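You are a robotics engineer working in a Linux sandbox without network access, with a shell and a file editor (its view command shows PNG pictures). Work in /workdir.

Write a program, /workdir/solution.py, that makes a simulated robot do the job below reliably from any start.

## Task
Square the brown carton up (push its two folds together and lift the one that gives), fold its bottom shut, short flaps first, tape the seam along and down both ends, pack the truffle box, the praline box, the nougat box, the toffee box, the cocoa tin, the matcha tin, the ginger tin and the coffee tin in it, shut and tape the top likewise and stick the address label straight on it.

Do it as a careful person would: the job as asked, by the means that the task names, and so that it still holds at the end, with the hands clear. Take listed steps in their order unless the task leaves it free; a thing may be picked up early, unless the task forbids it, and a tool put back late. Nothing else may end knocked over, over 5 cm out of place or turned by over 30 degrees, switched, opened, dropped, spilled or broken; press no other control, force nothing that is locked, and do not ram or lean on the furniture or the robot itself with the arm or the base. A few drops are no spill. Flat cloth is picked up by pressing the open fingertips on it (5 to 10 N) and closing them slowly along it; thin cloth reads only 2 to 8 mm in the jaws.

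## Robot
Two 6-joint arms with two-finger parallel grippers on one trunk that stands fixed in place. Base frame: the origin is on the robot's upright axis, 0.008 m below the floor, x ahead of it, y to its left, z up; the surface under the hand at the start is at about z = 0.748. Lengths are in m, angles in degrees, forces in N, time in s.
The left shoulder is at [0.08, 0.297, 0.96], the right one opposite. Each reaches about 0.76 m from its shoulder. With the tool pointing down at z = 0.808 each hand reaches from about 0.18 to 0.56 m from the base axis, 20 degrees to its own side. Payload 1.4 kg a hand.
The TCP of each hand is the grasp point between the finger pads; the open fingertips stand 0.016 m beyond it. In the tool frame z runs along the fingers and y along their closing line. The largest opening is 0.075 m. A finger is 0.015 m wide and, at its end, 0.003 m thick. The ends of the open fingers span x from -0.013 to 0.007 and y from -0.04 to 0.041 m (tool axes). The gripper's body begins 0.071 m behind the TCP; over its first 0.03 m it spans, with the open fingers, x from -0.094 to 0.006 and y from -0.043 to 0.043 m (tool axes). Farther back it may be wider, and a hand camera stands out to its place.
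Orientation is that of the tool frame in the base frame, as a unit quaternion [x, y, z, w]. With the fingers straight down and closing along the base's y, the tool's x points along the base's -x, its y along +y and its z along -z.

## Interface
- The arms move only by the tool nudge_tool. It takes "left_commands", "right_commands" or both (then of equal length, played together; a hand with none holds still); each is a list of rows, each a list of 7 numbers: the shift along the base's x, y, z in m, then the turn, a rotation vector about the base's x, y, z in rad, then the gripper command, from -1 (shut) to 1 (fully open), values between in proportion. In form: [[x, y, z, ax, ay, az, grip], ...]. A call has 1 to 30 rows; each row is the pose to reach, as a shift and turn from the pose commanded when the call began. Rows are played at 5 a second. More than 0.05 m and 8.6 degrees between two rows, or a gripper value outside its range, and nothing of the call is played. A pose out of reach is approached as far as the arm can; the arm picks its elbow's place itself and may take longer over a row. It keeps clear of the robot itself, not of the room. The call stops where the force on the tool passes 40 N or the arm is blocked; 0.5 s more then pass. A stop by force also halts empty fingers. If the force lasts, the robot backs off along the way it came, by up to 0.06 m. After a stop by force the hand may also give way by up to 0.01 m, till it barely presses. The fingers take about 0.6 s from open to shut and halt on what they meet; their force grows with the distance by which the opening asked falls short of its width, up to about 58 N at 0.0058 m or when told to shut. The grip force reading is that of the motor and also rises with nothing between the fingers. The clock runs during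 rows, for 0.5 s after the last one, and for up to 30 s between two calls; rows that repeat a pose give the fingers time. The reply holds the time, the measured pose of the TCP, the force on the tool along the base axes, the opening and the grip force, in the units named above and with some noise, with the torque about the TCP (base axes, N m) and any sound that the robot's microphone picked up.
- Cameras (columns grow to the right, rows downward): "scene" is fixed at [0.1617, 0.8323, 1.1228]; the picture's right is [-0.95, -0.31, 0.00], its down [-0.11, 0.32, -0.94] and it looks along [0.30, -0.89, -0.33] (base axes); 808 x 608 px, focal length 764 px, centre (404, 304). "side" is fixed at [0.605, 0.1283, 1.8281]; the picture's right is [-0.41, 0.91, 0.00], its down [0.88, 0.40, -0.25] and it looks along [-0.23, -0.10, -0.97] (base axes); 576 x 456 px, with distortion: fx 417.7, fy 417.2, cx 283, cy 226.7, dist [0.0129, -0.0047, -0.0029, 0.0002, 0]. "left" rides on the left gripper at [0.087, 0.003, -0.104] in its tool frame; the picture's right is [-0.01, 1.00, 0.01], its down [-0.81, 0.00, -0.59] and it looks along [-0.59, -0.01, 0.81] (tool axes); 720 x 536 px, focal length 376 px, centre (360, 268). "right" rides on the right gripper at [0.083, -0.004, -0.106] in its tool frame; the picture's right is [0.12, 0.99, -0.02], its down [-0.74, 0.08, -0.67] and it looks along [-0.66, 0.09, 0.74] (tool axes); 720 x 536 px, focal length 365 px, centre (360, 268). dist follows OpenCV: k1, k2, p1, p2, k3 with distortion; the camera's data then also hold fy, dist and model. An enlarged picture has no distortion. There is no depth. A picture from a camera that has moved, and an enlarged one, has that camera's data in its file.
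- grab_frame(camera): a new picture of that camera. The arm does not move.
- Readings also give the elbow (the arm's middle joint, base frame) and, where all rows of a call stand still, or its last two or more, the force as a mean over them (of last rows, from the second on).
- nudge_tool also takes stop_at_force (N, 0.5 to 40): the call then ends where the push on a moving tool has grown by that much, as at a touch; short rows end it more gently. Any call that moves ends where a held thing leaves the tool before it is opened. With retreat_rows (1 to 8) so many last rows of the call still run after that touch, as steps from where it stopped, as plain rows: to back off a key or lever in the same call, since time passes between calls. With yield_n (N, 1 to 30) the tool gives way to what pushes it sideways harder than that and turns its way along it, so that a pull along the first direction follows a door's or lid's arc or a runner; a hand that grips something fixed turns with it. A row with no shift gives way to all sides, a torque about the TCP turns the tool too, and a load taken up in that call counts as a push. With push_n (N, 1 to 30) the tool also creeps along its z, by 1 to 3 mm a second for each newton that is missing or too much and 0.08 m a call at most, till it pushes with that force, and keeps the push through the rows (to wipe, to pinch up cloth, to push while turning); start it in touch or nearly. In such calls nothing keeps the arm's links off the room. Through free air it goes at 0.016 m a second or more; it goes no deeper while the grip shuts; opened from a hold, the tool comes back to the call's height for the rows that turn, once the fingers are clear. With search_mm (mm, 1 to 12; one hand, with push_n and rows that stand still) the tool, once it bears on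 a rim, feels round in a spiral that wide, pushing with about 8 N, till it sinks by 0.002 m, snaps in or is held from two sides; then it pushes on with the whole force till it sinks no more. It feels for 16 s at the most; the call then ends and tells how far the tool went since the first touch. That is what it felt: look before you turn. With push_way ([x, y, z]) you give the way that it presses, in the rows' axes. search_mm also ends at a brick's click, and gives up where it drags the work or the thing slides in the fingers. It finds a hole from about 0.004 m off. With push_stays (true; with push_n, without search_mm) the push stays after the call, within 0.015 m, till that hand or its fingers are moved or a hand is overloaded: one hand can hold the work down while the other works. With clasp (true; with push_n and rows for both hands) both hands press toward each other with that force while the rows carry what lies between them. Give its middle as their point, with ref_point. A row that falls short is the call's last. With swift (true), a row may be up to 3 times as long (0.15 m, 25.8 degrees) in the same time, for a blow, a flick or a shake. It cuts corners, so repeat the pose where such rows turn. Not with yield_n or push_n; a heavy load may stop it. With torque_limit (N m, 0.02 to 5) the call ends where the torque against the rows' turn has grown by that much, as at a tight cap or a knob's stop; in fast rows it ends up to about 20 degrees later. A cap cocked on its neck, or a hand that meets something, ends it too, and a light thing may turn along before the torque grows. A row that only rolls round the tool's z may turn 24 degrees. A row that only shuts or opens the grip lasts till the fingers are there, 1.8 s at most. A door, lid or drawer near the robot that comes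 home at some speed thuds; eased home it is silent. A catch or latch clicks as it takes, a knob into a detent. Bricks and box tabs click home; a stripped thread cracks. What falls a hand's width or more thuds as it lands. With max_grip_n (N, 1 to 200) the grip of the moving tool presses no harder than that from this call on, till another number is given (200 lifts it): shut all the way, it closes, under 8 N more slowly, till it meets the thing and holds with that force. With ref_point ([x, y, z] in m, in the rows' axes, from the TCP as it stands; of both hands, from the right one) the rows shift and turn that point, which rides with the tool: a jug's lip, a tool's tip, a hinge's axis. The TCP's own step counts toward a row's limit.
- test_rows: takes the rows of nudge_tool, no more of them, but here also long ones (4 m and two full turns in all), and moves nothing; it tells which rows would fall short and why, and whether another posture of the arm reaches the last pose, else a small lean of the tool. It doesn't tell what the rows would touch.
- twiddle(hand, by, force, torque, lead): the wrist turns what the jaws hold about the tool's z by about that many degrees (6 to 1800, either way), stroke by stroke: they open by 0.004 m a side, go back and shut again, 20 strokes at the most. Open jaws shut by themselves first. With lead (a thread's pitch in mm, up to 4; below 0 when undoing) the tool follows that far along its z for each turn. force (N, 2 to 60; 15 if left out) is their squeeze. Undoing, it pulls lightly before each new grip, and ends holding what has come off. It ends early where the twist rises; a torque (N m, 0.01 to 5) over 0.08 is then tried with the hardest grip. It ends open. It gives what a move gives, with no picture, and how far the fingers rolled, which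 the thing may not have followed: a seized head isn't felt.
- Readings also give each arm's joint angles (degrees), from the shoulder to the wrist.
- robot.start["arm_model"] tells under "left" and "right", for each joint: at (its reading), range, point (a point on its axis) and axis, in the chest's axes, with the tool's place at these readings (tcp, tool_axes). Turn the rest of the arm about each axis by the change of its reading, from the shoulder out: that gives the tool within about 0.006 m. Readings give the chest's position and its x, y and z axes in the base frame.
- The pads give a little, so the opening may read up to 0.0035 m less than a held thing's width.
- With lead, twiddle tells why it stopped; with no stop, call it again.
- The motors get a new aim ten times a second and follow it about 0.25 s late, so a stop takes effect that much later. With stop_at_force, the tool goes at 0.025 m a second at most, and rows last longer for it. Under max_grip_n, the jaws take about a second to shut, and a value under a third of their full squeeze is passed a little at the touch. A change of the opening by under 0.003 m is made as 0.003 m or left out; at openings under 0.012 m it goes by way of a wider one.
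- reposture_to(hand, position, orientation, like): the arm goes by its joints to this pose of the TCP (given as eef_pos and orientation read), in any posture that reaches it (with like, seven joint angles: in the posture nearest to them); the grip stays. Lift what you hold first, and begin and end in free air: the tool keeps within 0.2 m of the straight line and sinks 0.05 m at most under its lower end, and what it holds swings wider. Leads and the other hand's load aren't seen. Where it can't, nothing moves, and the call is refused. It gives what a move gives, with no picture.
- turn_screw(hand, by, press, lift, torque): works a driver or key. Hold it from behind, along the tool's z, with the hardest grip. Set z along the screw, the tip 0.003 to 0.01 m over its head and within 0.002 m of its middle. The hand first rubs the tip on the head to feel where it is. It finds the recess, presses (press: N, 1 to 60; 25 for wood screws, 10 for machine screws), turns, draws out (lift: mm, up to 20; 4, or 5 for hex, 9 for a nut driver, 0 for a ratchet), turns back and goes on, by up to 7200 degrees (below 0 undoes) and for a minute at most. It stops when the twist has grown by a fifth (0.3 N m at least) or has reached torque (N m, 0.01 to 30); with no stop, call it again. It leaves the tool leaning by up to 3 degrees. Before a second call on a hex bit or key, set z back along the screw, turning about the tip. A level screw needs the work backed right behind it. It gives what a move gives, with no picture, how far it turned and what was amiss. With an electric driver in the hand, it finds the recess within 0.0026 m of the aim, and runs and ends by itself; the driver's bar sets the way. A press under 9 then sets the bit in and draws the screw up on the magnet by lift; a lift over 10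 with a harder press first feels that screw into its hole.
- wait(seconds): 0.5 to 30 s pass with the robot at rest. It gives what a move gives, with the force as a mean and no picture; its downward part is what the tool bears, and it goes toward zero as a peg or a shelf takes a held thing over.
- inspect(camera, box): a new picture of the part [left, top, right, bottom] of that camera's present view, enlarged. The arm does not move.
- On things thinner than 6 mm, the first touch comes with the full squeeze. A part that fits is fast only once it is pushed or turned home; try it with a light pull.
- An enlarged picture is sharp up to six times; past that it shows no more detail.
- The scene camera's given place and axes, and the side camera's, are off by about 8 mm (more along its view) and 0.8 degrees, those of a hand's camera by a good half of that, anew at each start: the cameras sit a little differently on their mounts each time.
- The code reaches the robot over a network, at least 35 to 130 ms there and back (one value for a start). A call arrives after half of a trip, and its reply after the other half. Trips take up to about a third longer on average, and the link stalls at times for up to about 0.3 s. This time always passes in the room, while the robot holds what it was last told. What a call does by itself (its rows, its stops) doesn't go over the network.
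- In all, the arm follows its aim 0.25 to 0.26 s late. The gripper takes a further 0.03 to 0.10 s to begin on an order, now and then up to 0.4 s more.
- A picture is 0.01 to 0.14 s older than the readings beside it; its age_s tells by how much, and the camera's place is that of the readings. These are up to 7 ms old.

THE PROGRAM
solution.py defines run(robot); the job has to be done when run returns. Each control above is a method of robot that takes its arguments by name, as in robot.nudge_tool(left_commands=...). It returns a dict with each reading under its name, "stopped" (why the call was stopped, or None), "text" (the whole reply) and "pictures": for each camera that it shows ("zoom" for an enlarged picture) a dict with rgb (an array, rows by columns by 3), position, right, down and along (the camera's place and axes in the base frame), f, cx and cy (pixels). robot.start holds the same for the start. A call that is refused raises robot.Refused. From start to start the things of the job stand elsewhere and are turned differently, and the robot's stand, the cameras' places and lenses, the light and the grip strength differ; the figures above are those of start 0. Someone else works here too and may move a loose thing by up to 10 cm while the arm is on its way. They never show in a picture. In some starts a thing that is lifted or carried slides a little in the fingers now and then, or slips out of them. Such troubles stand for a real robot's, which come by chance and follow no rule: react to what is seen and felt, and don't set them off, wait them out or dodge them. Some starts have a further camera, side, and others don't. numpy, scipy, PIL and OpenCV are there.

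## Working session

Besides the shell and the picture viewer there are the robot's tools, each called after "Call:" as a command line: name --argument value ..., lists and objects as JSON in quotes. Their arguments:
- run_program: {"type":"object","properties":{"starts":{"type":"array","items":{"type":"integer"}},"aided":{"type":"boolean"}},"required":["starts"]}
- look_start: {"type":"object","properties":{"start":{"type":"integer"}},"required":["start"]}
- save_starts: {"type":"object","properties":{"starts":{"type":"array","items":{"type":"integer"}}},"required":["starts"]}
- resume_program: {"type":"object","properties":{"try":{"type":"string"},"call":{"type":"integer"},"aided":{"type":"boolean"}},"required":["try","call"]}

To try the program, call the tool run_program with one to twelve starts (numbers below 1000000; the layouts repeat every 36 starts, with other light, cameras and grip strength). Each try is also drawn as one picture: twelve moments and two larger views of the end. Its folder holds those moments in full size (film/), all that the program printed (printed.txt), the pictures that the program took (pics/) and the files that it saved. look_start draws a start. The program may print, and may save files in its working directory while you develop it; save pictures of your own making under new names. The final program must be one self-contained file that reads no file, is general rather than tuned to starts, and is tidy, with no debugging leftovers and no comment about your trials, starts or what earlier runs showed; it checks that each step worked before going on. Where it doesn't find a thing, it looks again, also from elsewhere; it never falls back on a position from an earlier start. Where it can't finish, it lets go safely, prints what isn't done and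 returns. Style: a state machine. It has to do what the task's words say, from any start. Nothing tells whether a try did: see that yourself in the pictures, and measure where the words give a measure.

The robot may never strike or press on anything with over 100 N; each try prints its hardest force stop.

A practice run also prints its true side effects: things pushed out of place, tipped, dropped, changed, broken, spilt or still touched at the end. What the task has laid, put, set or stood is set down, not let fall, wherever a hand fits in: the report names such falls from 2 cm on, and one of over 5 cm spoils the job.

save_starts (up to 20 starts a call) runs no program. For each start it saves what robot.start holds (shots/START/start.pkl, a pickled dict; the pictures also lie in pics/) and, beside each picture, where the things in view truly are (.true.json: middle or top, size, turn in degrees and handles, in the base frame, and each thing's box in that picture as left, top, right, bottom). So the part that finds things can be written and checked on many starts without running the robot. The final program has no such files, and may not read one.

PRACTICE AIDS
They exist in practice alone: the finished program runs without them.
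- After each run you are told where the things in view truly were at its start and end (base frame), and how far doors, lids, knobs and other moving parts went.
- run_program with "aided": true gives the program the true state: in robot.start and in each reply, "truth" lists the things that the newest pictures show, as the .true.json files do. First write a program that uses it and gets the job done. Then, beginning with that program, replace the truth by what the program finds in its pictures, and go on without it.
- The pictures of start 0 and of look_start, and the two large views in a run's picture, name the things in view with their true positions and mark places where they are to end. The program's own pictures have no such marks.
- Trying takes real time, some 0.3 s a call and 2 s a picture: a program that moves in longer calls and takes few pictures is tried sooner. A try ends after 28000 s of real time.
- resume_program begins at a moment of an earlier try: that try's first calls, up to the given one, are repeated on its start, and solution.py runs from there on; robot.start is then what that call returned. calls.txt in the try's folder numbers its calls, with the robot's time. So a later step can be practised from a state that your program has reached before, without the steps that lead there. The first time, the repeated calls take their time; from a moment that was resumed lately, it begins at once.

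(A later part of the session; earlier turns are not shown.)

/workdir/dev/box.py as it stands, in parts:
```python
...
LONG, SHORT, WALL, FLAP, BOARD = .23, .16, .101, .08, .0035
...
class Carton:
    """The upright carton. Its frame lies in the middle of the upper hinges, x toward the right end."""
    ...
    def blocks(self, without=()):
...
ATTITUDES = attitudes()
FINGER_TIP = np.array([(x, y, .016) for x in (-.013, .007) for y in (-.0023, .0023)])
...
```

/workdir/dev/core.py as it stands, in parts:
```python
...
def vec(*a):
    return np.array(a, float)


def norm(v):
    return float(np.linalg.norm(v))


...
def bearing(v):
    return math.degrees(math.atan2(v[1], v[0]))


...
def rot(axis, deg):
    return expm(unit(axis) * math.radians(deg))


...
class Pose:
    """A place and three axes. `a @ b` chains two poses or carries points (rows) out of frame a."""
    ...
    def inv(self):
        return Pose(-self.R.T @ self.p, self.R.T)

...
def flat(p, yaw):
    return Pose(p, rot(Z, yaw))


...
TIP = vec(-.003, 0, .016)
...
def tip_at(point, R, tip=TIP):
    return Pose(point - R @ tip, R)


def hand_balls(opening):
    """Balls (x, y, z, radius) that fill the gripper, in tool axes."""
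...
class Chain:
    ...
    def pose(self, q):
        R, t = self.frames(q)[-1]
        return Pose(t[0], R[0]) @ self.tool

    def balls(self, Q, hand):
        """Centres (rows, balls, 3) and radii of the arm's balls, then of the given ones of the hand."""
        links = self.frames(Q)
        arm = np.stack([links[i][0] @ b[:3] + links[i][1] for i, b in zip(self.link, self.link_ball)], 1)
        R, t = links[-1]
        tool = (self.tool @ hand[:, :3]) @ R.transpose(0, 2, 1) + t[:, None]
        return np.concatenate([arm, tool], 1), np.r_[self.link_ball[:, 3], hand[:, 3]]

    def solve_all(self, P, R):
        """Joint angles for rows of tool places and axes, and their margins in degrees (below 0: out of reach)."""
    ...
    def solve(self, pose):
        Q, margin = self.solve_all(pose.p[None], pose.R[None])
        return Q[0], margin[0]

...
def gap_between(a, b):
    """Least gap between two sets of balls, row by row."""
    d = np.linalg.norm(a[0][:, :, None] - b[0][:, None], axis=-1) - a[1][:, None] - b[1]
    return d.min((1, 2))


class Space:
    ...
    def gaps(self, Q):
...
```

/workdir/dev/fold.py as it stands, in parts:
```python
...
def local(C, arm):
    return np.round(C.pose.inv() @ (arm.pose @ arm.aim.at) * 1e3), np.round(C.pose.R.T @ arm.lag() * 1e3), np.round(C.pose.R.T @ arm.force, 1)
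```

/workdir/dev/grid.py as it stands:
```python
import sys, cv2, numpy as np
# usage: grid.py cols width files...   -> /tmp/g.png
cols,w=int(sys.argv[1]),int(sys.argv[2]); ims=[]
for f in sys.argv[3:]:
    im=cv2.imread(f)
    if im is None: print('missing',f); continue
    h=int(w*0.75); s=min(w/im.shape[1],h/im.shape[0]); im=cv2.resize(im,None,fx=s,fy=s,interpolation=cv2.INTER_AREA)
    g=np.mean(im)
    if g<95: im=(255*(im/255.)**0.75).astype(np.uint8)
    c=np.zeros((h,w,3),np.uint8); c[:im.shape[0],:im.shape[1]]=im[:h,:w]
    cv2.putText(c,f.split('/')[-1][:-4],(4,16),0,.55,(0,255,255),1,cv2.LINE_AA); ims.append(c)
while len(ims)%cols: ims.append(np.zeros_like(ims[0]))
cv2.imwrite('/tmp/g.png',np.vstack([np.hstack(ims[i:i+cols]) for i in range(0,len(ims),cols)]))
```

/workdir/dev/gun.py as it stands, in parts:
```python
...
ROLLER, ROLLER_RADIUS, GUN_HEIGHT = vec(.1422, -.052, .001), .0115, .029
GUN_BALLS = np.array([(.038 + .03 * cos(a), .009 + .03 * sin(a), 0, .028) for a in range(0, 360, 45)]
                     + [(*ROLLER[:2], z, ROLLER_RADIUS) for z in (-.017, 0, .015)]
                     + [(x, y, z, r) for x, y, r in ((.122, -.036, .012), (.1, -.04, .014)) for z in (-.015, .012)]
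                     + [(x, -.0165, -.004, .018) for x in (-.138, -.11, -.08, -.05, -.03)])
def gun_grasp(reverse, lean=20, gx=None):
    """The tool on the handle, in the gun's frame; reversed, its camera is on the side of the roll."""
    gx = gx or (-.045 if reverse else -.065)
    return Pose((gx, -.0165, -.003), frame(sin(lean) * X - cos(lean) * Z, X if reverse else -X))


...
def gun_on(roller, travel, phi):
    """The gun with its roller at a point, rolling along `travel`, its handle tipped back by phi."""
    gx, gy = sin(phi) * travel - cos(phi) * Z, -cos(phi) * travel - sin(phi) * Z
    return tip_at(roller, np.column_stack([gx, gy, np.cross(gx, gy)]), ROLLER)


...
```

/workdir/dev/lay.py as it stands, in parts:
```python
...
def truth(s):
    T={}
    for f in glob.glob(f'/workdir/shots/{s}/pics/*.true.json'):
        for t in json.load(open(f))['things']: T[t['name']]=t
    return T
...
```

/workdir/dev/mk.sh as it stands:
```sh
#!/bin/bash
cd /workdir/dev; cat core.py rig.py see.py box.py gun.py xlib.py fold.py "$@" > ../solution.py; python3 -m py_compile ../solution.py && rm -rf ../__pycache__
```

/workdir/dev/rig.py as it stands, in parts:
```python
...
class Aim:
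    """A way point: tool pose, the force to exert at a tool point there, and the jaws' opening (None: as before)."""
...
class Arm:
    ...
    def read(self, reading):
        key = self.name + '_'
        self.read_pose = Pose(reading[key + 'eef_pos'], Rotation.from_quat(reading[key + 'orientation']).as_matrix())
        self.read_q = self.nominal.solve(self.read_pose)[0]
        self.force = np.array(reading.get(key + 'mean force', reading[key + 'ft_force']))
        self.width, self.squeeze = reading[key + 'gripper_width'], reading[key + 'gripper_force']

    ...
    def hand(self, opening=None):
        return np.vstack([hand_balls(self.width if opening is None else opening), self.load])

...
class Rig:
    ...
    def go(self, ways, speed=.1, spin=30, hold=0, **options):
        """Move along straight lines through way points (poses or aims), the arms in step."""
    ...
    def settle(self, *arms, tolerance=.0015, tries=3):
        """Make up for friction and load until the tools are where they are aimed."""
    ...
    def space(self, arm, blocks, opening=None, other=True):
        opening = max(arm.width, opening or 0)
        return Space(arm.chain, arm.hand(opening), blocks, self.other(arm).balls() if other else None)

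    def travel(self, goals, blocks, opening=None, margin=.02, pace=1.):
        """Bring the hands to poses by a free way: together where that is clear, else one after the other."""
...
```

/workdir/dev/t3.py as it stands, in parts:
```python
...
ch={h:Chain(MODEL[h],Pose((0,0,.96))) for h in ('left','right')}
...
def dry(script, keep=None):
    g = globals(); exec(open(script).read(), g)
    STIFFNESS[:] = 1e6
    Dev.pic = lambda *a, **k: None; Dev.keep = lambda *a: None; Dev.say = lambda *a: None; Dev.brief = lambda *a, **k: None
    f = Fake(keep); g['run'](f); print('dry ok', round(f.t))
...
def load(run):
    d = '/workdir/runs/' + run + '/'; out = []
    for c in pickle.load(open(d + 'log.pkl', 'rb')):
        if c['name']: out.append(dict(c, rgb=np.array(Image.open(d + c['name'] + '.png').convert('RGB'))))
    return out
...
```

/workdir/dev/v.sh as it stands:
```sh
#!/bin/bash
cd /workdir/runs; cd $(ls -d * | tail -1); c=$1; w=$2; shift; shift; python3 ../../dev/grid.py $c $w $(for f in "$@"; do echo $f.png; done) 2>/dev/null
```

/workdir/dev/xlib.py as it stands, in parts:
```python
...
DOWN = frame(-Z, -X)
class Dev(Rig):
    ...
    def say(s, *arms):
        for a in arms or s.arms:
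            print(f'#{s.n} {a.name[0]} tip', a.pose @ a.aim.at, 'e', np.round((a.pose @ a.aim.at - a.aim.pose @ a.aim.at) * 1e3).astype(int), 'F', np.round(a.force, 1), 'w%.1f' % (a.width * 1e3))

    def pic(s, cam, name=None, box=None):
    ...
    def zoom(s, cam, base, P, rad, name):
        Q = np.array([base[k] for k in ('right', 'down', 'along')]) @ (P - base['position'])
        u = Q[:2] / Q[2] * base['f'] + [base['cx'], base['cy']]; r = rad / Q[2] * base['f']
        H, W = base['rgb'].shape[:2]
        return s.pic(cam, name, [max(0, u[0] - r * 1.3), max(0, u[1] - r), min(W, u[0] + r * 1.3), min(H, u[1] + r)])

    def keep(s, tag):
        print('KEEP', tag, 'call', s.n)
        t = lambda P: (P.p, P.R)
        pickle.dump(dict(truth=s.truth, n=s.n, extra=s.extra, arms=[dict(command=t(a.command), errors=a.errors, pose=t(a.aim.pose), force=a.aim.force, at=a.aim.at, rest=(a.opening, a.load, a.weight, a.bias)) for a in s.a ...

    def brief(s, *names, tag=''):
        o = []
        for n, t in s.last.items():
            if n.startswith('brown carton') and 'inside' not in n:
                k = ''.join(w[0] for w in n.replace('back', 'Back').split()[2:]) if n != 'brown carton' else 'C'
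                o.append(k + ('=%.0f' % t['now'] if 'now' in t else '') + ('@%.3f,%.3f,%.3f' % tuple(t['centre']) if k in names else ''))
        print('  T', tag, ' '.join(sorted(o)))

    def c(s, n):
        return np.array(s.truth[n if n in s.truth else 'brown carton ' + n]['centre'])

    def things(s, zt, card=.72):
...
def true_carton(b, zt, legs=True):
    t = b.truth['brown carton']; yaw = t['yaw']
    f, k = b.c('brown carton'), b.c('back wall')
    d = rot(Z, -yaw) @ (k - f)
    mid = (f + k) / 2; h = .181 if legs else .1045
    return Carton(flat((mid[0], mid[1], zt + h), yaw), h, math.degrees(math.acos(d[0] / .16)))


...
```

Call:
resume_program --try "050_start0" --call 310 --aided true

```text
start 0: the program ran to its end; ended at 458 s after 26 calls; force stops 0; side effects: order carton back bottom is still touched; order carton front bottom is still touched; order gun is still touched; picture: runs/051_start0/film.png
truly, at the start (base frame, m): brown carton middle [0.387, 0.045, 0.749], turned -89.0 degrees; truffle box middle [0.423, 0.257, 0.766], turned -152.0 degrees; brown carton inside top [0.343, 0.044, 0.831], turned -89.0 degrees; praline box middle [0.328, 0.382, 0.766], turned 79.0 degrees; nougat box middle [0.602, 0.26, 0.766], turned 83.0 degrees; toffee box middle [0.51, 0.197, 0.766], turned -107.0 degrees; cocoa tin middle [0.322, 0.272, 0.766], turned 84.0 degrees; matcha tin middle [0.476, 0.336, 0.766], turned -6.0 degrees; ginger tin middle [0.392, 0.38, 0.766], turned 173.0 degrees; coffee tin middle [0.311, 0.206, 0.766], turned 79.0 degrees; address label middle [0.366, -0.559, 0.823], turned -68.0 degrees; brown carton back bottom flap middle [0.3, -0.117, 0.759], turned to 0.0 degrees (shut 90.0, open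 0.0); brown carton front bottom flap middle [0.296, 0.043, 0.749], turned to 0.0 degrees (shut 90.0, open 0.0); brown carton left bottom flap middle [0.299, 0.078, 0.756], turned to 0.0 degrees (shut 90.0, open 0.0); brown carton back wall middle [0.391, -0.115, 0.759], turned to 178.0 degrees (shut 90.0, open 0.0); brown carton left wall middle [0.387, 0.08, 0.756], turned to 2.0 degrees (shut 90.0, open 0.0)
truly, at the end (base frame, m): brown carton middle [0.352, -0.163, 0.884], turned -42.0 degrees; truffle box middle [0.423, 0.257, 0.766], turned -152.0 degrees; brown carton inside top [0.405, -0.1, 0.929], turned -42.0 degrees; praline box middle [0.328, 0.382, 0.766], turned 79.0 degrees; nougat box middle [0.602, 0.26, 0.766], turned 83.0 degrees; toffee box middle [0.51, 0.197, 0.766], turned -107.0 degrees; cocoa tin middle [0.322, 0.272, 0.766], turned 84.0 degrees; matcha tin middle [0.476, 0.336, 0.766], turned -6.0 degrees; ginger tin middle [0.392, 0.38, 0.766], turned 173.0 degrees; coffee tin middle [0.311, 0.206, 0.766], turned 79.0 degrees; address label middle [0.366, -0.559, 0.823], turned -68.0 degrees; brown carton left bottom flap middle [0.35, -0.052, 0.925], turned to 93.0 degrees (shut 90.0, open 0.0); red tape gun middle [0.507, -0.21, 1.079], turned -63.0 degrees; brown carton left wall middle [0.322, -0.025, 0.879], turned to 88.2 degrees (shut 90.0, open 0.0); brown carton front bottom flap middle [0.378, -0.131, 0.935], turned to 90.4 degrees (shut 90.0, open 0.0); brown carton back bottom flap middle [0.436, -0.073, 0.935], turned to 89.4 degrees (shut 90.0, open 0.0)
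truly, parts that move: brown carton back bottom flap turns from 90 (shut) to 0 (open) degrees: 0 at the start, 0 to 89.4 on the way, 89.4 at the end; brown carton front bottom flap turns from 90 (shut) to 0 (open) degrees: 0 at the start, 0 to 90.4 on the way, 90.4 at the end; brown carton left bottom flap turns from 90 (shut) to 0 (open) degrees: 0 at the start, 0 to 93 on the way, 93 at the end; brown carton back wall turns from 90 (shut) to 0 (open) degrees: 178 at the start, 178 to 178 on the way, 178 at the end; brown carton left wall turns from 90 (shut) to 0 (open) degrees: 2 at the start, 2 to 88.3 on the way, 88.2 at the end; brown carton front top flap turns from 90 (shut) to 0 (open) degrees: 2.1 at the start, 2.1 to 2.1 on the way, 2.1 at the end; brown carton right bottom flap turns from 90 (shut) to 0 (open) degrees: 97.3 at the start, 97.3 to 97.3 on the way, 97.3 at the end
best [(0.82, (-1, -30, -0.08)), (0.79, (-1, -40, -0.08)), (0.75, (-1, -50, -0.08)), (0.7, (-1, -60, -0.08))]
#315 l tip [ 0.3519 -0.0481  0.9289] e [-3  6 -4] F [ 0.8 -0.8 14.5] w49.3
  T  Bbf=89 C@0.357,-0.167,0.879 fbf=90 lbf=93 lw=88
KEEP shut call 316
  !! 318 None ['heard: rip']
0 318 [125.   0. -49.] [ 5. -0. -1.] [ 7.7  1.  -3. ]
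  T  Bbf=89 C@0.357,-0.167,0.879 fbf=90 lbf=93 lw=88
   gun [ 0.003  -0.0023  0.0023] []
KEEP w0 call 319
  !! 320 None ['heard: rip']
1 320 [125.  -0. -39.] [5. 0. 2.] [ 1.7 -1.1 -6.5]
2 321 [125.  -1. -25.] [5. 1. 1.] [ 1.  -1.6 -6.2]
  T  Bbf=89 C@0.357,-0.167,0.879 fbf=90 lbf=93 lw=88
   gun [ 0.002 -0.002  0.003] []
3 323 [126.  -0. -10.] [ 4.  0. -2.] [ 0.6 -1.8 -6.2]
  !! 324 None ['heard: rip']
4 324 [124.  -3.  -4.] [4. 3. 5.] [ 8.9  1.5 -2. ]
  T  Bbf=89 C@0.357,-0.167,0.880 fbf=90 lbf=93 lw=88
   gun [ 0.0022 -0.0025  0.0026] []
5 326 [124.  -9.  -9.] [-1.  9. 17.] [ 2.7 -1.  -5.5]
6 327 [125. -15. -17.] [-10.  15.  29.] [ 5.7  1.3 -2.3]
  T  Bbf=89 C@0.357,-0.167,0.880 fbf=90 lbf=93 lw=88
   gun [ 0.0016 -0.0003  0.0023] []
KEEP w6 call 328
7 329 [126. -20. -15.] [-28.  20.  30.] [ 5.7  1.9 -2.4]
8 330 [125. -21. -13.] [-47.  21.  28.] [ 8.   2.5 -1.8]
  T  Bbf=89 C@0.357,-0.167,0.880 fbf=90 lbf=93 lw=88
   gun [ 0.0009 -0.0018  0.0024] []
9 332 [122. -21.  -9.] [-63.  21.  24.] [ 8.   1.3 -1.8]
10 333 [117. -20.  -3.] [-78.  20.  18.] [ 7.8  1.1 -3.1]
  T  Bbf=89 C@0.352,-0.163,0.884 fbf=90 lbf=93 lw=88
   gun [ 0.0001 -0.0026  0.0028] []
KEEP top call 336
```

```bash
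cd /workdir/dev; ./v.sh 3 560 p0 p2 p4 p6 p10 s
```

```text
(no output)
```

View /tmp/g.png

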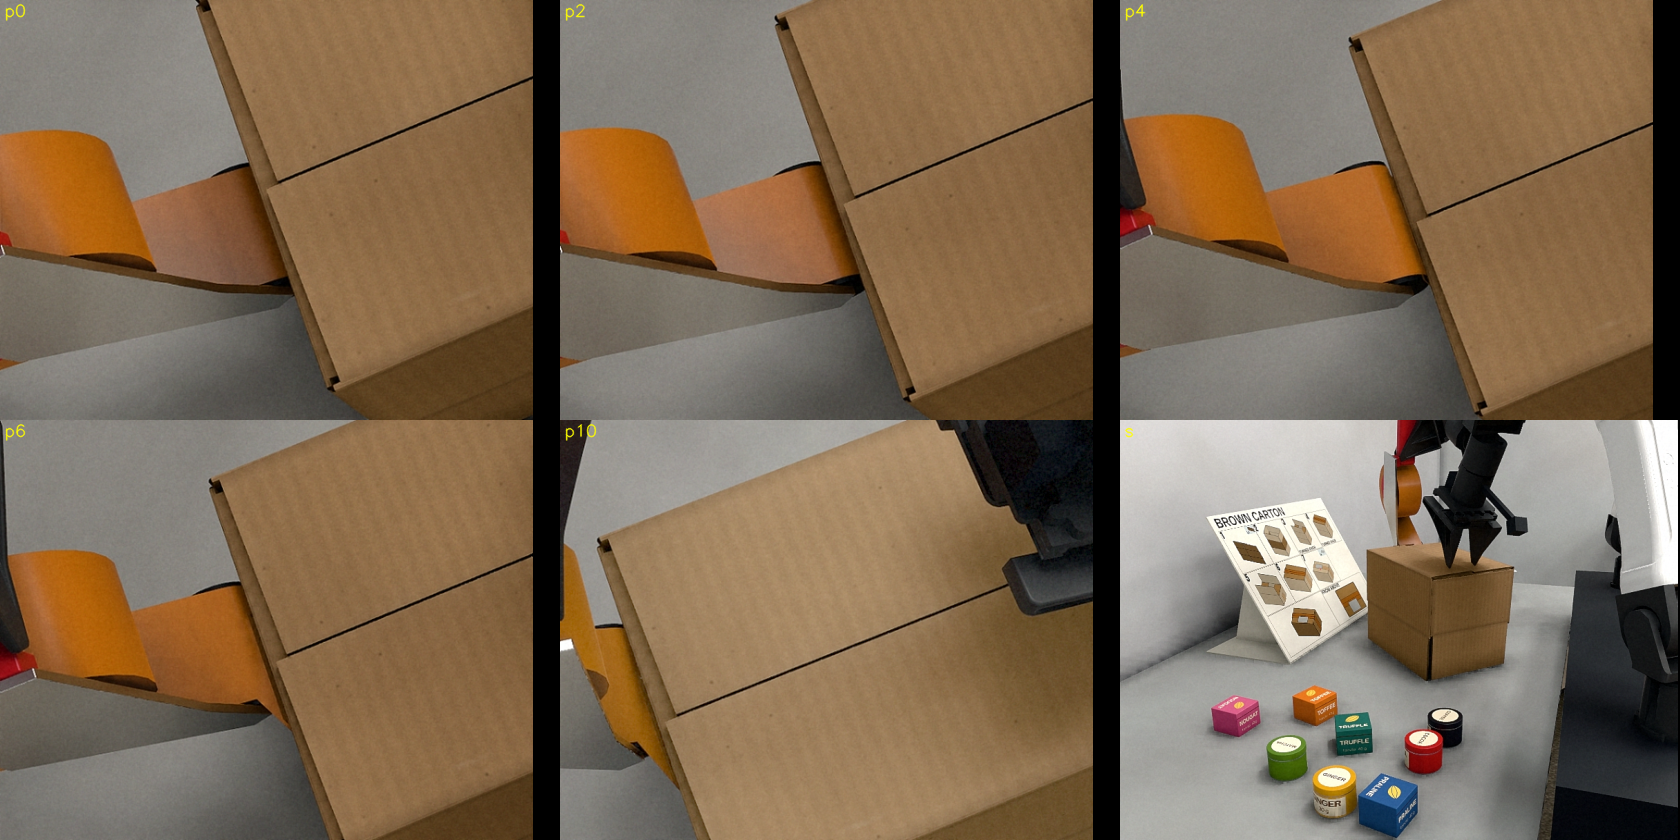

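```bash
cd /workdir/dev; cat > e21.py <<'EOF'

def run(robot):
    b=Dev(robot,'051_start0/w0',cal=0); L,R=b.arms; zt=.748
    sd=b.pic('side','a'); sc=b.pic('scene'); C=true_carton(b,zt); C.folds.update(right=95,left=95,front=90,back=90)
    B=b.things(zt); g=gun_grasp(True); at=g.inv()@ROLLER; known=set(b.truth)
    t=-C.pose.R[:,0]
    def to(x,z,phi,fx,fz,pic=None,speed=.04):
        b.go({R:Aim(gun_on(C.pose@vec(x,0,z),t,phi)@g,C.pose.R@vec(fx,0,fz),at=at)},speed=speed,hold=2)
        print(b.n,*local(C,R))
        if pic:
            b.zoom('side',sd,C.pose@vec(x,0,z),.09,pic); print('   C',b.c('brown carton'),'gun',np.array(b.truth['red tape gun']['centre'])-(R.pose@g.inv()).p,[b.truth[k] for k in set(b.truth)-known if 'flap' not in k])
            b.zoom('scene',sc,C.pose@vec(x,0,z),.09,pic+'s'); b.brief()
    to(.128,-.012,10,-2,0); to(.128,.004,5,0,0); to(.124,.02,5,0,0,'p0'); to(.095,.02,0,0,0,'p1')
    to(.095,.015,0,0,-6); to(.06,.015,0,0,-6,'p2'); to(.03,.015,-5,0,-6,'p3'); b.keep('top')
    a=L.aim; b.go({L:[Aim(a.pose,at=a.at),a.pose+Z*.03,a.pose+Z*.03+t*.2]}); 
    to(.03,.015,-5,0,-6,'p4'); b.keep('alone')
    to(-.02,.015,-20,0,-6,'p5'); to(-.08,.015,-40,0,-6,'p6'); b.keep('end')
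EOF
./mk.sh e21.py
```

```text
(no output)
```

Call:
resume_program --try "051_start0" --call 319 --aided true

```text
start 0: the program ran to its end; ended at 466 s after 27 calls; force stops 0; side effects: order gun is still touched; picture: runs/052_start0/film.png
truly, at the start (base frame, m): brown carton middle [0.387, 0.045, 0.749], turned -89.0 degrees; truffle box middle [0.423, 0.257, 0.766], turned -152.0 degrees; brown carton inside top [0.343, 0.044, 0.831], turned -89.0 degrees; praline box middle [0.328, 0.382, 0.766], turned 79.0 degrees; nougat box middle [0.602, 0.26, 0.766], turned 83.0 degrees; toffee box middle [0.51, 0.197, 0.766], turned -107.0 degrees; cocoa tin middle [0.322, 0.272, 0.766], turned 84.0 degrees; matcha tin middle [0.476, 0.336, 0.766], turned -6.0 degrees; ginger tin middle [0.392, 0.38, 0.766], turned 173.0 degrees; coffee tin middle [0.311, 0.206, 0.766], turned 79.0 degrees; address label middle [0.366, -0.559, 0.823], turned -68.0 degrees; brown carton back bottom flap middle [0.3, -0.117, 0.759], turned to 0.0 degrees (shut 90.0, open 0.0); brown carton front bottom flap middle [0.296, 0.043, 0.749], turned to 0.0 degrees (shut 90.0, open 0.0); brown carton left bottom flap middle [0.299, 0.078, 0.756], turned to 0.0 degrees (shut 90.0, open 0.0); brown carton back wall middle [0.391, -0.115, 0.759], turned to 178.0 degrees (shut 90.0, open 0.0); brown carton left wall middle [0.387, 0.08, 0.756], turned to 2.0 degrees (shut 90.0, open 0.0)
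truly, at the end (base frame, m): brown carton middle [0.357, -0.167, 0.879], turned -42.0 degrees; truffle box middle [0.423, 0.257, 0.766], turned -152.0 degrees; brown carton inside top [0.412, -0.106, 0.924], turned -42.0 degrees; praline box middle [0.328, 0.382, 0.766], turned 79.0 degrees; nougat box middle [0.602, 0.26, 0.766], turned 83.0 degrees; toffee box middle [0.51, 0.197, 0.766], turned -107.0 degrees; cocoa tin middle [0.322, 0.272, 0.766], turned 84.0 degrees; matcha tin middle [0.476, 0.336, 0.766], turned -6.0 degrees; ginger tin middle [0.392, 0.38, 0.766], turned 173.0 degrees; coffee tin middle [0.311, 0.206, 0.766], turned 79.0 degrees; address label middle [0.366, -0.559, 0.823], turned -68.0 degrees; red tape gun middle [0.332, -0.039, 1.088], turned -43.0 degrees; brown carton left wall middle [0.327, -0.03, 0.879], turned to 88.2 degrees (shut 90.0, open 0.0); brown carton left bottom flap middle [0.356, -0.058, 0.924], turned to 93.0 degrees (shut 90.0, open 0.0); brown carton front bottom flap middle [0.384, -0.137, 0.93], turned to 90.4 degrees (shut 90.0, open 0.0); brown carton back bottom flap middle [0.443, -0.079, 0.929], turned to 90.5 degrees (shut 90.0, open 0.0)
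truly, parts that move: brown carton back bottom flap turns from 90 (shut) to 0 (open) degrees: 0 at the start, 0 to 90.5 on the way, 90.5 at the end; brown carton front bottom flap turns from 90 (shut) to 0 (open) degrees: 0 at the start, 0 to 90.4 on the way, 90.4 at the end; brown carton left bottom flap turns from 90 (shut) to 0 (open) degrees: 0 at the start, 0 to 93 on the way, 93 at the end; brown carton back wall turns from 90 (shut) to 0 (open) degrees: 178 at the start, 178 to 178 on the way, 178 at the end; brown carton left wall turns from 90 (shut) to 0 (open) degrees: 2 at the start, 2 to 88.3 on the way, 88.2 at the end; brown carton right bottom flap turns from 90 (shut) to 0 (open) degrees: 97.3 at the start, 97.3 to 97.3 on the way, 97.3 at the end
322 [127.  -0. -12.] [1. 0. 0.] [-0.7 -1.5 -6.8]
323 [128.   2.   4.] [ 0. -2.  0.] [ 3.1  1.3 -2.9]
324 [124.   2.  18.] [ 0. -2.  2.] [-1.2 -0.8 -6.3]
   C [ 0.357 -0.167  0.879] gun [-0.0002  0.0008  0.0014] []
  T  Bbf=89 C fbf=90 lbf=93 lw=88
327 [92.  2. 23.] [ 3. -2. -3.] [ 3.4  2.1 -1.2]
   C [ 0.357 -0.167  0.879] gun [-0.0013  0.      0.0025] []
  T  Bbf=89 C fbf=90 lbf=93 lw=88
  !! 330 None ['heard: snap, rip']
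330 [91. -5. 10.] [4. 5. 5.] [1.  0.1 1.7]
  !! 331 None ['heard: rip']
331 [64. -2. 10.] [-4.  2.  5.] [2.6 1.1 2.4]
   C [ 0.357 -0.167  0.879] gun [-0.0001  0.0004  0.0034] []
  T  Bbf=90 C fbf=90 lbf=93 lw=88
  !! 334 None ['heard: rip']
334 [30. -4. 10.] [-0.  4.  5.] [2.2 1.5 1.7]
   C [ 0.357 -0.167  0.879] gun [-0.0013  0.0004  0.0031] []
  T  Bbf=90 C fbf=90 lbf=93 lw=88
KEEP top call 336
338 [30. -3. 10.] [-0.  3.  5.] [1.5 0.7 1.9]
   C [ 0.357 -0.167  0.879] gun [-0.0013  0.0003  0.003 ] []
  T  Bbf=90 C fbf=90 lw=88 rbf=97
KEEP alone call 340
  !! 341 None ['heard: rip']
341 [-21.  -4.  10.] [1. 4. 5.] [1.2 2.4 2.8]
   C [ 0.357 -0.167  0.879] gun [-0.0012 -0.0001  0.0026] []
  T  Bbf=90 C fbf=90 lbf=93 lw=88
  !! 344 None ['right hand out of reach, approached as far as the arm can: row 7 (row 7: the arm would meet the other arm; short by 0.013 m and 2.0 degrees)', 'heard: rip']
344 [-144.   17.  182.] [0. 0. 0.] [0.1 0.3 0.8]
   C [ 0.357 -0.167  0.879] gun [-0.0015 -0.0001  0.0024] []
  T  Bbf=90 C fbf=90 lbf=93 lw=88
KEEP end call 346
```

```bash
cd /workdir/dev; ./v.sh 3 560 p1 p1s p2s p3s p5s p6s p3 p5 p6
```

```text
(no output)
```

View /tmp/g.png

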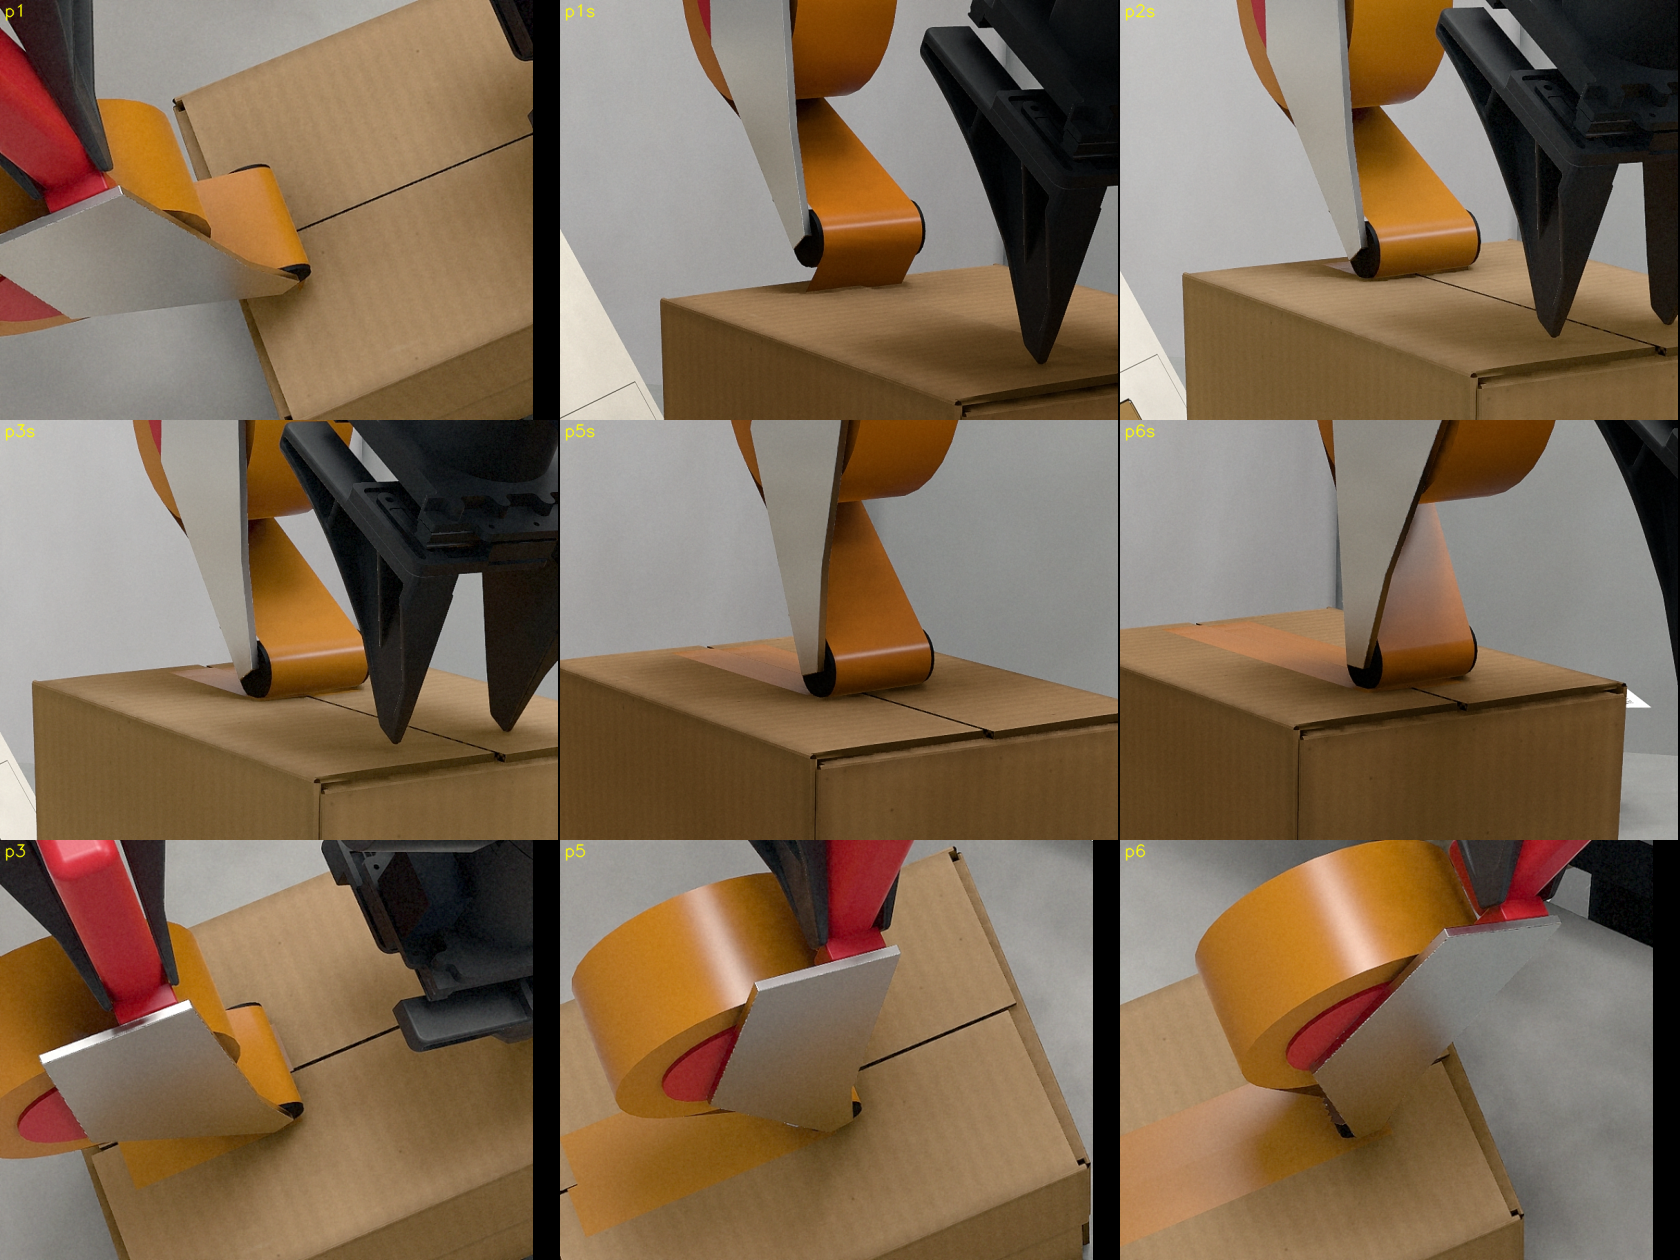

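```bash
cd /workdir/dev
./q <<'EOF'
from t3 import *
import re
H=hand_balls(.075)
k=pickle.load(open('../runs/052_start0/end.pkl','rb'))
bl=[ch[h].balls(ch[h].solve(Pose(*d['command']))[0],hand_balls(d['rest'][0])) for h,d in zip(ch,k['arms'])]
d=np.linalg.norm(bl[0][0][0][:,None]-bl[1][0][0],axis=2)-bl[0][1][:,None]-bl[1][1]; print(d.min(),np.unravel_index(d.argmin(),d.shape))
D=pickle.load(open('../runs/049_start0/rows.pkl','rb'))
park={'right':ch['left'].balls(ch['left'].solve(Pose((.2,.62,.97),rot(Z,60)@DOWN))[0],H),'left':ch['right'].balls(ch['right'].solve(Pose((.2,-.62,.97),rot(Z,-60)@DOWN))[0],H)}
gs=[]
for h,qs,t in D:
    m=re.search(r"\(row (\d+): the arm would meet the other",t)
    g=gap_between(ch[h].balls(qs,H),park[h])
    if m: print(np.round(g[int(m[1])-2:int(m[1])],3),end='')
    elif 'every' in t: gs.append(g.min())
print(np.round(sorted(gs)[:8],3))
g=gun_grasp(True); load=np.column_stack([g.inv()@GUN_BALLS[:,:3],GUN_BALLS[:,3]])
for z in (.929,.8525):
 for c,yaw in (((.413,-.108),-42),((.42,0),-42),((.42,0),-30),((.5,0),-35),((.35,0),-30)):
  C=Carton(flat((*c,z),yaw),z-.748); t=-C.pose.R[:,0]
  W=[(vec(x,0,zz),phi) for x,zz,phi in ((.05,.015,0),(0,.015,-10),(-.05,.015,-25),(-.1,.015,-50),(-.13,0,-52),(-.13,-.06,-52),(-.13,-.06,-35))]
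  Q=np.array([ch['right'].solve(gun_on(C.pose@p,t,phi)@g)[0] for p,phi in W])
  own=ch['right'].balls(Q,hand_balls(.022)); own=(own[0].reshape(1,-1,3),np.tile(own[1],len(Q)))
  gun=ch['right'].balls(Q,load); gun=(gun[0][:,12:].reshape(1,-1,3),np.tile(gun[1][12:],len(Q)))
  Rs=ATTITUDES[ATTITUDES[:,2,2]<-.5][::2]; res=[]
  for x in (-.09,-.03,.03,.09):
    P=C.pose@vec(x,.065,.006)-Rs@TIP; Ql,m=ch['left'].solve_all(P,Rs); k=np.flatnonzero(m>10)
    if not len(k): continue
    b=ch['left'].balls(Ql[k],hand_balls(0))
    g1=np.concatenate([gap_between((b[0][i:i+50],b[1]),own) for i in range(0,len(k),50)]); g2=np.concatenate([gap_between((b[0][i:i+50],b[1]),gun) for i in range(0,len(k),50)])
    i=np.minimum(g1-.03,g2*2).argmax(); R=Rs[k[i]]
    res.append('x%.2f: arm %.3f gun %.3f lean %d to %d cam %d'%(x,g1[i],g2[i],np.degrees(np.arccos(-R[2,2])),bearing(R[:,2])-yaw,bearing(R[:,0])-yaw))
  print(z,c,yaw,' | '.join(res))
EOF
```

```text
0.01826070910530367 (np.int64(10), np.int64(39))
[ 0.023 -0.007][ 0.018 -0.005][ 0.02 -0.01][ 0.01  -0.014][-0.011 -0.031][ 0.001 -0.022][0.002 0.006 0.015 0.025 0.027 0.03  0.051 0.068]
0.929 (0.413, -0.108) -42 x-0.09: arm 0.096 gun 0.033 lean 59 to -74 cam -29 | x-0.03: arm 0.091 gun 0.035 lean 59 to -74 cam -81 | x0.03: arm 0.083 gun 0.036 lean 59 to -50 cam -128 | x0.09: arm 0.068 gun 0.040 lean 59 to -50 cam -96
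0.929 (0.42, 0) -42 x-0.09: arm 0.040 gun 0.021 lean 59 to -27 cam 187 | x-0.03: arm 0.030 gun 0.003 lean 59 to -16 cam 197 | x0.03: arm 0.014 gun 0.002 lean 59 to -62 cam -106 | x0.09: arm 0.007 gun -0.003 lean 59 to -50 cam -128
0.929 (0.42, 0) -30 x-0.09: arm 0.085 gun 0.033 lean 59 to -74 cam -65 | x-0.03: arm 0.082 gun 0.034 lean 59 to -74 cam -118 | x0.03: arm 0.077 gun 0.036 lean 59 to -62 cam -108 | x0.09: arm 0.068 gun 0.037 lean 59 to -51 cam -117
0.929 (0.5, 0) -35 x-0.09: arm 0.068 gun 0.031 lean 59 to -34 cam 204 | x-0.03: arm 0.051 gun 0.026 lean 59 to -23 cam 214 | x0.03: arm 0.038 gun 0.012 lean 59 to -57 cam -52 | x0.09: arm 0.024 gun -0.002 lean 59 to -34 cam -102
0.929 (0.35, 0) -30 x-0.09: arm 0.095 gun 0.033 lean 59 to -74 cam -65 | x-0.03: arm 0.092 gun 0.035 lean 59 to -62 cam -57 | x0.03: arm 0.085 gun 0.035 lean 59 to -39 cam -145 | x0.09: arm 0.080 gun 0.042 lean 59 to -74 cam -118
0.8525 (0.413, -0.108) -42 x-0.09: arm 0.096 gun 0.033 lean 59 to -74 cam -29 | x-0.03: arm 0.091 gun 0.033 lean 59 to -39 cam 201 | x0.03: arm 0.085 gun 0.036 lean 59 to -62 cam -106 | x0.09: arm 0.073 gun 0.037 lean 59 to -50 cam -115
0.8525 (0.42, 0) -42 x-0.09: arm 0.034 gun 0.022 lean 59 to -16 cam 221 | x-0.03: arm 0.024 gun 0.000 lean 59 to -27 cam 115 | x0.03: arm 0.010 gun -0.008 lean 59 to -62 cam -53 | x0.09: arm 0.005 gun -0.016 lean 59 to -50 cam -96
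0.8525 (0.42, 0) -30 x-0.09: arm 0.084 gun 0.033 lean 59 to -74 cam -65 | x-0.03: arm 0.080 gun 0.034 lean 59 to -62 cam -108 | x0.03: arm 0.076 gun 0.036 lean 59 to -51 cam -85 | x0.09: arm 0.071 gun 0.037 lean 59 to -51 cam -117
0.8525 (0.5, 0) -35 x-0.09: arm 0.071 gun 0.031 lean 59 to -34 cam 204 | x-0.03: arm 0.058 gun 0.026 lean 59 to -23 cam 214 | x0.03: arm 0.041 gun 0.010 lean 59 to -23 cam 153 | x0.09: arm 0.026 gun -0.002 lean 50 to -42 cam -75
0.8525 (0.35, 0) -30 x-0.09: arm 0.090 gun 0.032 lean 59 to -62 cam -57 | x-0.03: arm 0.088 gun 0.035 lean 59 to -74 cam -65 | x0.03: arm 0.087 gun 0.036 lean 59 to -62 cam -108 | x0.09: arm 0.083 gun 0.037 lean 59 to -51 cam -130
```

```bash
cd /workdir/dev; cat >> fold.py <<'EOF'


def steady(b, C, B, path, force=16):
    """The left hand bears on the back flap, clear of the gun's way."""
    L, R = b.arms
    Q = np.array([R.solve(p)[0] for p in path]); c, r = R.balls(Q); r = r + np.where(np.arange(len(r)) < len(r) - len(R.load), .02, 0)
    swept = (c.reshape(1, -1, 3), np.tile(r, len(Q)))
    Rs = ATTITUDES[ATTITUDES[:, 2, 2] < -.7][::2]; sp = b.space(L, B + C.blocks(['back']), 0, False); sp.hand = L.hand(0)[8:]
    P = C.pose @ vec(-.01, .06, BOARD) - Rs @ TIP; Ql, m = L.chain.solve_all(P, Rs); k = np.flatnonzero(m > 8)
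    balls = L.chain.balls(Ql[k], hand_balls(0))
    gap = np.concatenate([gap_between((balls[0][i:i + 50], balls[1]), swept) for i in range(0, len(k), 50)])
    score = np.minimum(np.minimum(gap / .025, m[k] / 20), sp.gaps(Ql[k]) / .01 + .5).clip(max=1) - Rs[k, 2, 2] * .5 - abs(Rs[k, 2, 0]) * .2
    i = k[score.argmax()]; print('steady', score.max(), gap[score.argmax()], m[i], np.round(C.pose.R.T @ Rs[i], 2).T[::2])
    K = FINGER_TIP[(FINGER_TIP @ Rs[i].T)[:, 2].argmin()]
    pose = tip_at(C.pose @ vec(-.01, .06, BOARD), Rs[i], K)
    b.travel({L: pose + Z * .015}, B + C.blocks(), opening=0, margin=.012); b.settle(L)
    b.go({L: [Aim(pose, -Z * 2, at=K), Aim(pose, -Z * force, at=K)]}, speed=.04, hold=2); b.say(L)
EOF
cat > e21.py <<'EOF'

def run(robot):
    b=Dev(robot,'051_start0/w0',cal=0); L,R=b.arms; zt=.748
    sd=b.pic('side','a'); sc=b.pic('scene'); C=true_carton(b,zt); C.folds.update(right=95,left=95,front=90,back=90)
    B=b.things(zt); g=gun_grasp(True); at=g.inv()@ROLLER; known=set(b.truth)
    t=-C.pose.R[:,0]
    pose=lambda x,z,phi: gun_on(C.pose@vec(x,0,z-.003),t,phi)@g
    def to(x,z,phi,fx,fz,pic=None,speed=.04):
        b.go({R:Aim(pose(x,z,phi),C.pose.R@vec(fx,0,fz),at=at)},speed=speed,hold=1)
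        print(b.n,*local(C,R))
        if pic:
            b.zoom('scene',sc,C.pose@vec(x,0,z),.09,pic);  print('   C',b.c('brown carton'),b.truth['brown carton']['yaw'],'gun',np.array(b.truth['red tape gun']['centre'])-(R.pose@g.inv()).p)
        return C.pose.inv()@(R.pose@at)
    for z in (-.035,-.02,-.005,.004,.008,.012,.016,.02):
        if to(.13,z,10,-6,0)[0]<.116: break
    to(.09,.015,0,0,-6,'p1'); to(.06,.015,0,0,-6); b.keep('top')
    a=L.aim; b.go({L:[Aim(a.pose,at=a.at),a.pose+Z*.03]})
    steady(b,C,B,[pose(*k) for k in ((.06,.015,0),(0,.015,-10),(-.05,.015,-25),(-.1,.015,-50),(-.13,0,-52),(-.13,-.06,-52),(-.13,-.06,-35))])
    b.zoom('side',sd,C.pose.p,.15,'p2'); b.keep('steady')
    for k in ((0,.015,-10),(-.05,.015,-25),(-.1,.015,-52)): to(*k,0,-6)
    for x in (-.108,-.114,-.118,-.122,-.126,-.13,-.134,-.138):
        if to(x,.01,-55,0,-6)[2]<-.004: break
    to(-.13,-.012,-55,4,-2,'p3')
    for z in (-.025,-.04,-.055,-.07): to(-.13,z,-55,6,0)
    to(-.13,z,-55,6,0,'p4'); b.keep('down')
    for phi in (-50,-46,-42,-38,-34): to(-.13,z,phi,6,0,f'c{-phi}')
    to(-.16,z,phi,0,0,'p5'); b.keep('cut')
EOF
./mk.sh e21.py
```

```text
(no output)
```

Call:
resume_program --try "051_start0" --call 319 --aided true

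```text
start 0: the program crashed; ended at 452 s after 11 calls; force stops 0; side effects: order gun is still touched; picture: runs/053_start0/film.png
truly, at the start (base frame, m): brown carton middle [0.387, 0.045, 0.749], turned -89.0 degrees; truffle box middle [0.423, 0.257, 0.766], turned -152.0 degrees; brown carton inside top [0.343, 0.044, 0.831], turned -89.0 degrees; praline box middle [0.328, 0.382, 0.766], turned 79.0 degrees; nougat box middle [0.602, 0.26, 0.766], turned 83.0 degrees; toffee box middle [0.51, 0.197, 0.766], turned -107.0 degrees; cocoa tin middle [0.322, 0.272, 0.766], turned 84.0 degrees; matcha tin middle [0.476, 0.336, 0.766], turned -6.0 degrees; ginger tin middle [0.392, 0.38, 0.766], turned 173.0 degrees; coffee tin middle [0.311, 0.206, 0.766], turned 79.0 degrees; address label middle [0.366, -0.559, 0.823], turned -68.0 degrees; brown carton back bottom flap middle [0.3, -0.117, 0.759], turned to 0.0 degrees (shut 90.0, open 0.0); brown carton front bottom flap middle [0.296, 0.043, 0.749], turned to 0.0 degrees (shut 90.0, open 0.0); brown carton left bottom flap middle [0.299, 0.078, 0.756], turned to 0.0 degrees (shut 90.0, open 0.0); brown carton back wall middle [0.391, -0.115, 0.759], turned to 178.0 degrees (shut 90.0, open 0.0); brown carton left wall middle [0.387, 0.08, 0.756], turned to 2.0 degrees (shut 90.0, open 0.0)
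truly, at the end (base frame, m): brown carton middle [0.357, -0.167, 0.879], turned -42.0 degrees; truffle box middle [0.423, 0.257, 0.766], turned -152.0 degrees; brown carton inside top [0.411, -0.106, 0.924], turned -42.0 degrees; praline box middle [0.328, 0.382, 0.766], turned 79.0 degrees; nougat box middle [0.602, 0.26, 0.766], turned 83.0 degrees; toffee box middle [0.51, 0.197, 0.766], turned -107.0 degrees; cocoa tin middle [0.322, 0.272, 0.766], turned 84.0 degrees; matcha tin middle [0.476, 0.336, 0.766], turned -6.0 degrees; ginger tin middle [0.392, 0.38, 0.766], turned 173.0 degrees; coffee tin middle [0.311, 0.206, 0.766], turned 79.0 degrees; address label middle [0.366, -0.559, 0.823], turned -68.0 degrees; brown carton left bottom flap middle [0.355, -0.057, 0.924], turned to 93.0 degrees (shut 90.0, open 0.0); red tape gun middle [0.499, -0.184, 1.085], turned -86.0 degrees; brown carton front bottom flap middle [0.384, -0.136, 0.93], turned to 90.4 degrees (shut 90.0, open 0.0); brown carton back bottom flap middle [0.442, -0.078, 0.93], turned to 90.1 degrees (shut 90.0, open 0.0); brown carton left wall middle [0.326, -0.029, 0.879], turned to 88.4 degrees (shut 90.0, open 0.0)
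truly, parts that move: brown carton back bottom flap turns from 90 (shut) to 0 (open) degrees: 0 at the start, 0 to 90.1 on the way, 90.1 at the end; brown carton front bottom flap turns from 90 (shut) to 0 (open) degrees: 0 at the start, 0 to 90.4 on the way, 90.4 at the end; brown carton left bottom flap turns from 90 (shut) to 0 (open) degrees: 0 at the start, 0 to 93 on the way, 93 at the end; brown carton back wall turns from 90 (shut) to 0 (open) degrees: 178 at the start, 178 to 178 on the way, 178 at the end; brown carton left wall turns from 90 (shut) to 0 (open) degrees: 2 at the start, 2 to 88.4 on the way, 88.4 at the end
322 [122.  -1. -38.] [ 8.  1. -0.] [ 4.7 -0.6 -5.7]
  !! 323 None ['heard: rip']
323 [121.  -3. -24.] [9. 3. 1.] [ 0.9 -3.7 -7.7]
  !! 324 None ['heard: rip']
324 [119.  -3.  -6.] [11.  3. -2.] [ 2.2 -2.  -5.7]
325 [119.  -4.   3.] [11.  4. -2.] [ 3.6 -0.8 -6.7]
  !! 326 None ['heard: rip']
326 [ 46. -13.  26.] [ 84.  13. -21.] [-0.7  0.  -3.5]
  !! 327 None ['heard: snap, rip']
327 [75. -4. 10.] [15.  4.  2.] [1.7 0.8 2.9]
   C [ 0.356 -0.167  0.879] -42.0 gun [-0.0009  0.0024  0.0036]
  !! 329 None ['heard: rip']
329 [65. -2. 10.] [-5.  2.  2.] [1.2 0.7 1.9]
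KEEP top call 329
Traceback (most recent call last):
  File "solution.py", line 1157, in run
    steady(b,C,B,[pose(*k) for k in ((.06,.015,0),(0,.015,-10),(-.05,.015,-25),(-.1,.015,-50),(-.13,0,-52),(-.13,-.06,-52),(-.13,-.06,-35))])
    ~~~~~~^^^^^^^^^^^^^^^^^^^^^^^^^^^^^^^^^^^^^^^^^^^^^^^^^^^^^^^^^^^^^^^^^^^^^^^^^^^^^^^^^^^^^^^^^^^^^^^^^^^^^^^^^^^^^^^^^^^^^^^^^^^^^^^^^^^
  File "solution.py", line 1134, in steady
    score = np.minimum(np.minimum(gap / .025, m[k] / 20), sp.gaps(Ql[k]) / .01 + .5).clip(max=1) - Rs[k, 2, 2] * .5 - abs(Rs[k, 2, 0]) * .2
                                                          ~~~~~~~^^^^^^^
  File "solution.py", line 237, in gaps
    centres, radii = centres[:, 2:], (radii + self.slack)[2:]
                                      ~~~~~~^~~~~~~~~~~~
ValueError: operands could not be broadcast together with shapes (43,) (51,)
```

```bash
cd /workdir/dev; python3 - <<'EOF'
s=open('fold.py').read()
s=s.replace("sp.hand = L.hand(0)[8:]","sp.hand = L.hand(0)")
open('fold.py','w').write(s)
s=open('e21.py').read()
a=s.index("    for z in (-.035"); b=s.index("    a=L.aim")
s=s[:a]+"""    for z in (-.035,-.02,-.004): to(.13,z,10,-5,0)
    to(.13,-.004,10,0,0); to(.129,.01,10,0,0); to(.12,.018,10,0,0); to(.104,.017,10,0,0); b.settle(R)
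    to(.104,.015,10,0,-5,'p1'); to(.06,.015,0,0,-6); b.keep('top')
"""+s[b:]
a=s.index("    for x in (-.108"); b=s.index("    for z in (-.025")
s=s[:a]+"""    b.keep('edge')
    to(-.1,.015,-55,0,0); to(-.12,.017,-55,0,0); to(-.131,.008,-55,0,0); to(-.132,-.008,-55,0,0); b.settle(R)
    to(-.13,-.008,-55,5,0,'p3')
"""+s[b:]
open('e21.py','w').write(s)
EOF
./mk.sh e21.py; ./q <<'EOF' | tail -3
from t3 import *
Dev.zoom=lambda *a:None
dry('e21.py','051_start0/w0')
EOF
```

```text
351 [-160.   -0.  -73.] [-0.  0.  0.] [0. 0. 0.]
   C [ 0.357 -0.167  0.879] -42.0 gun [ 0.2992 -0.269   0.01  ]
dry ok 47
```

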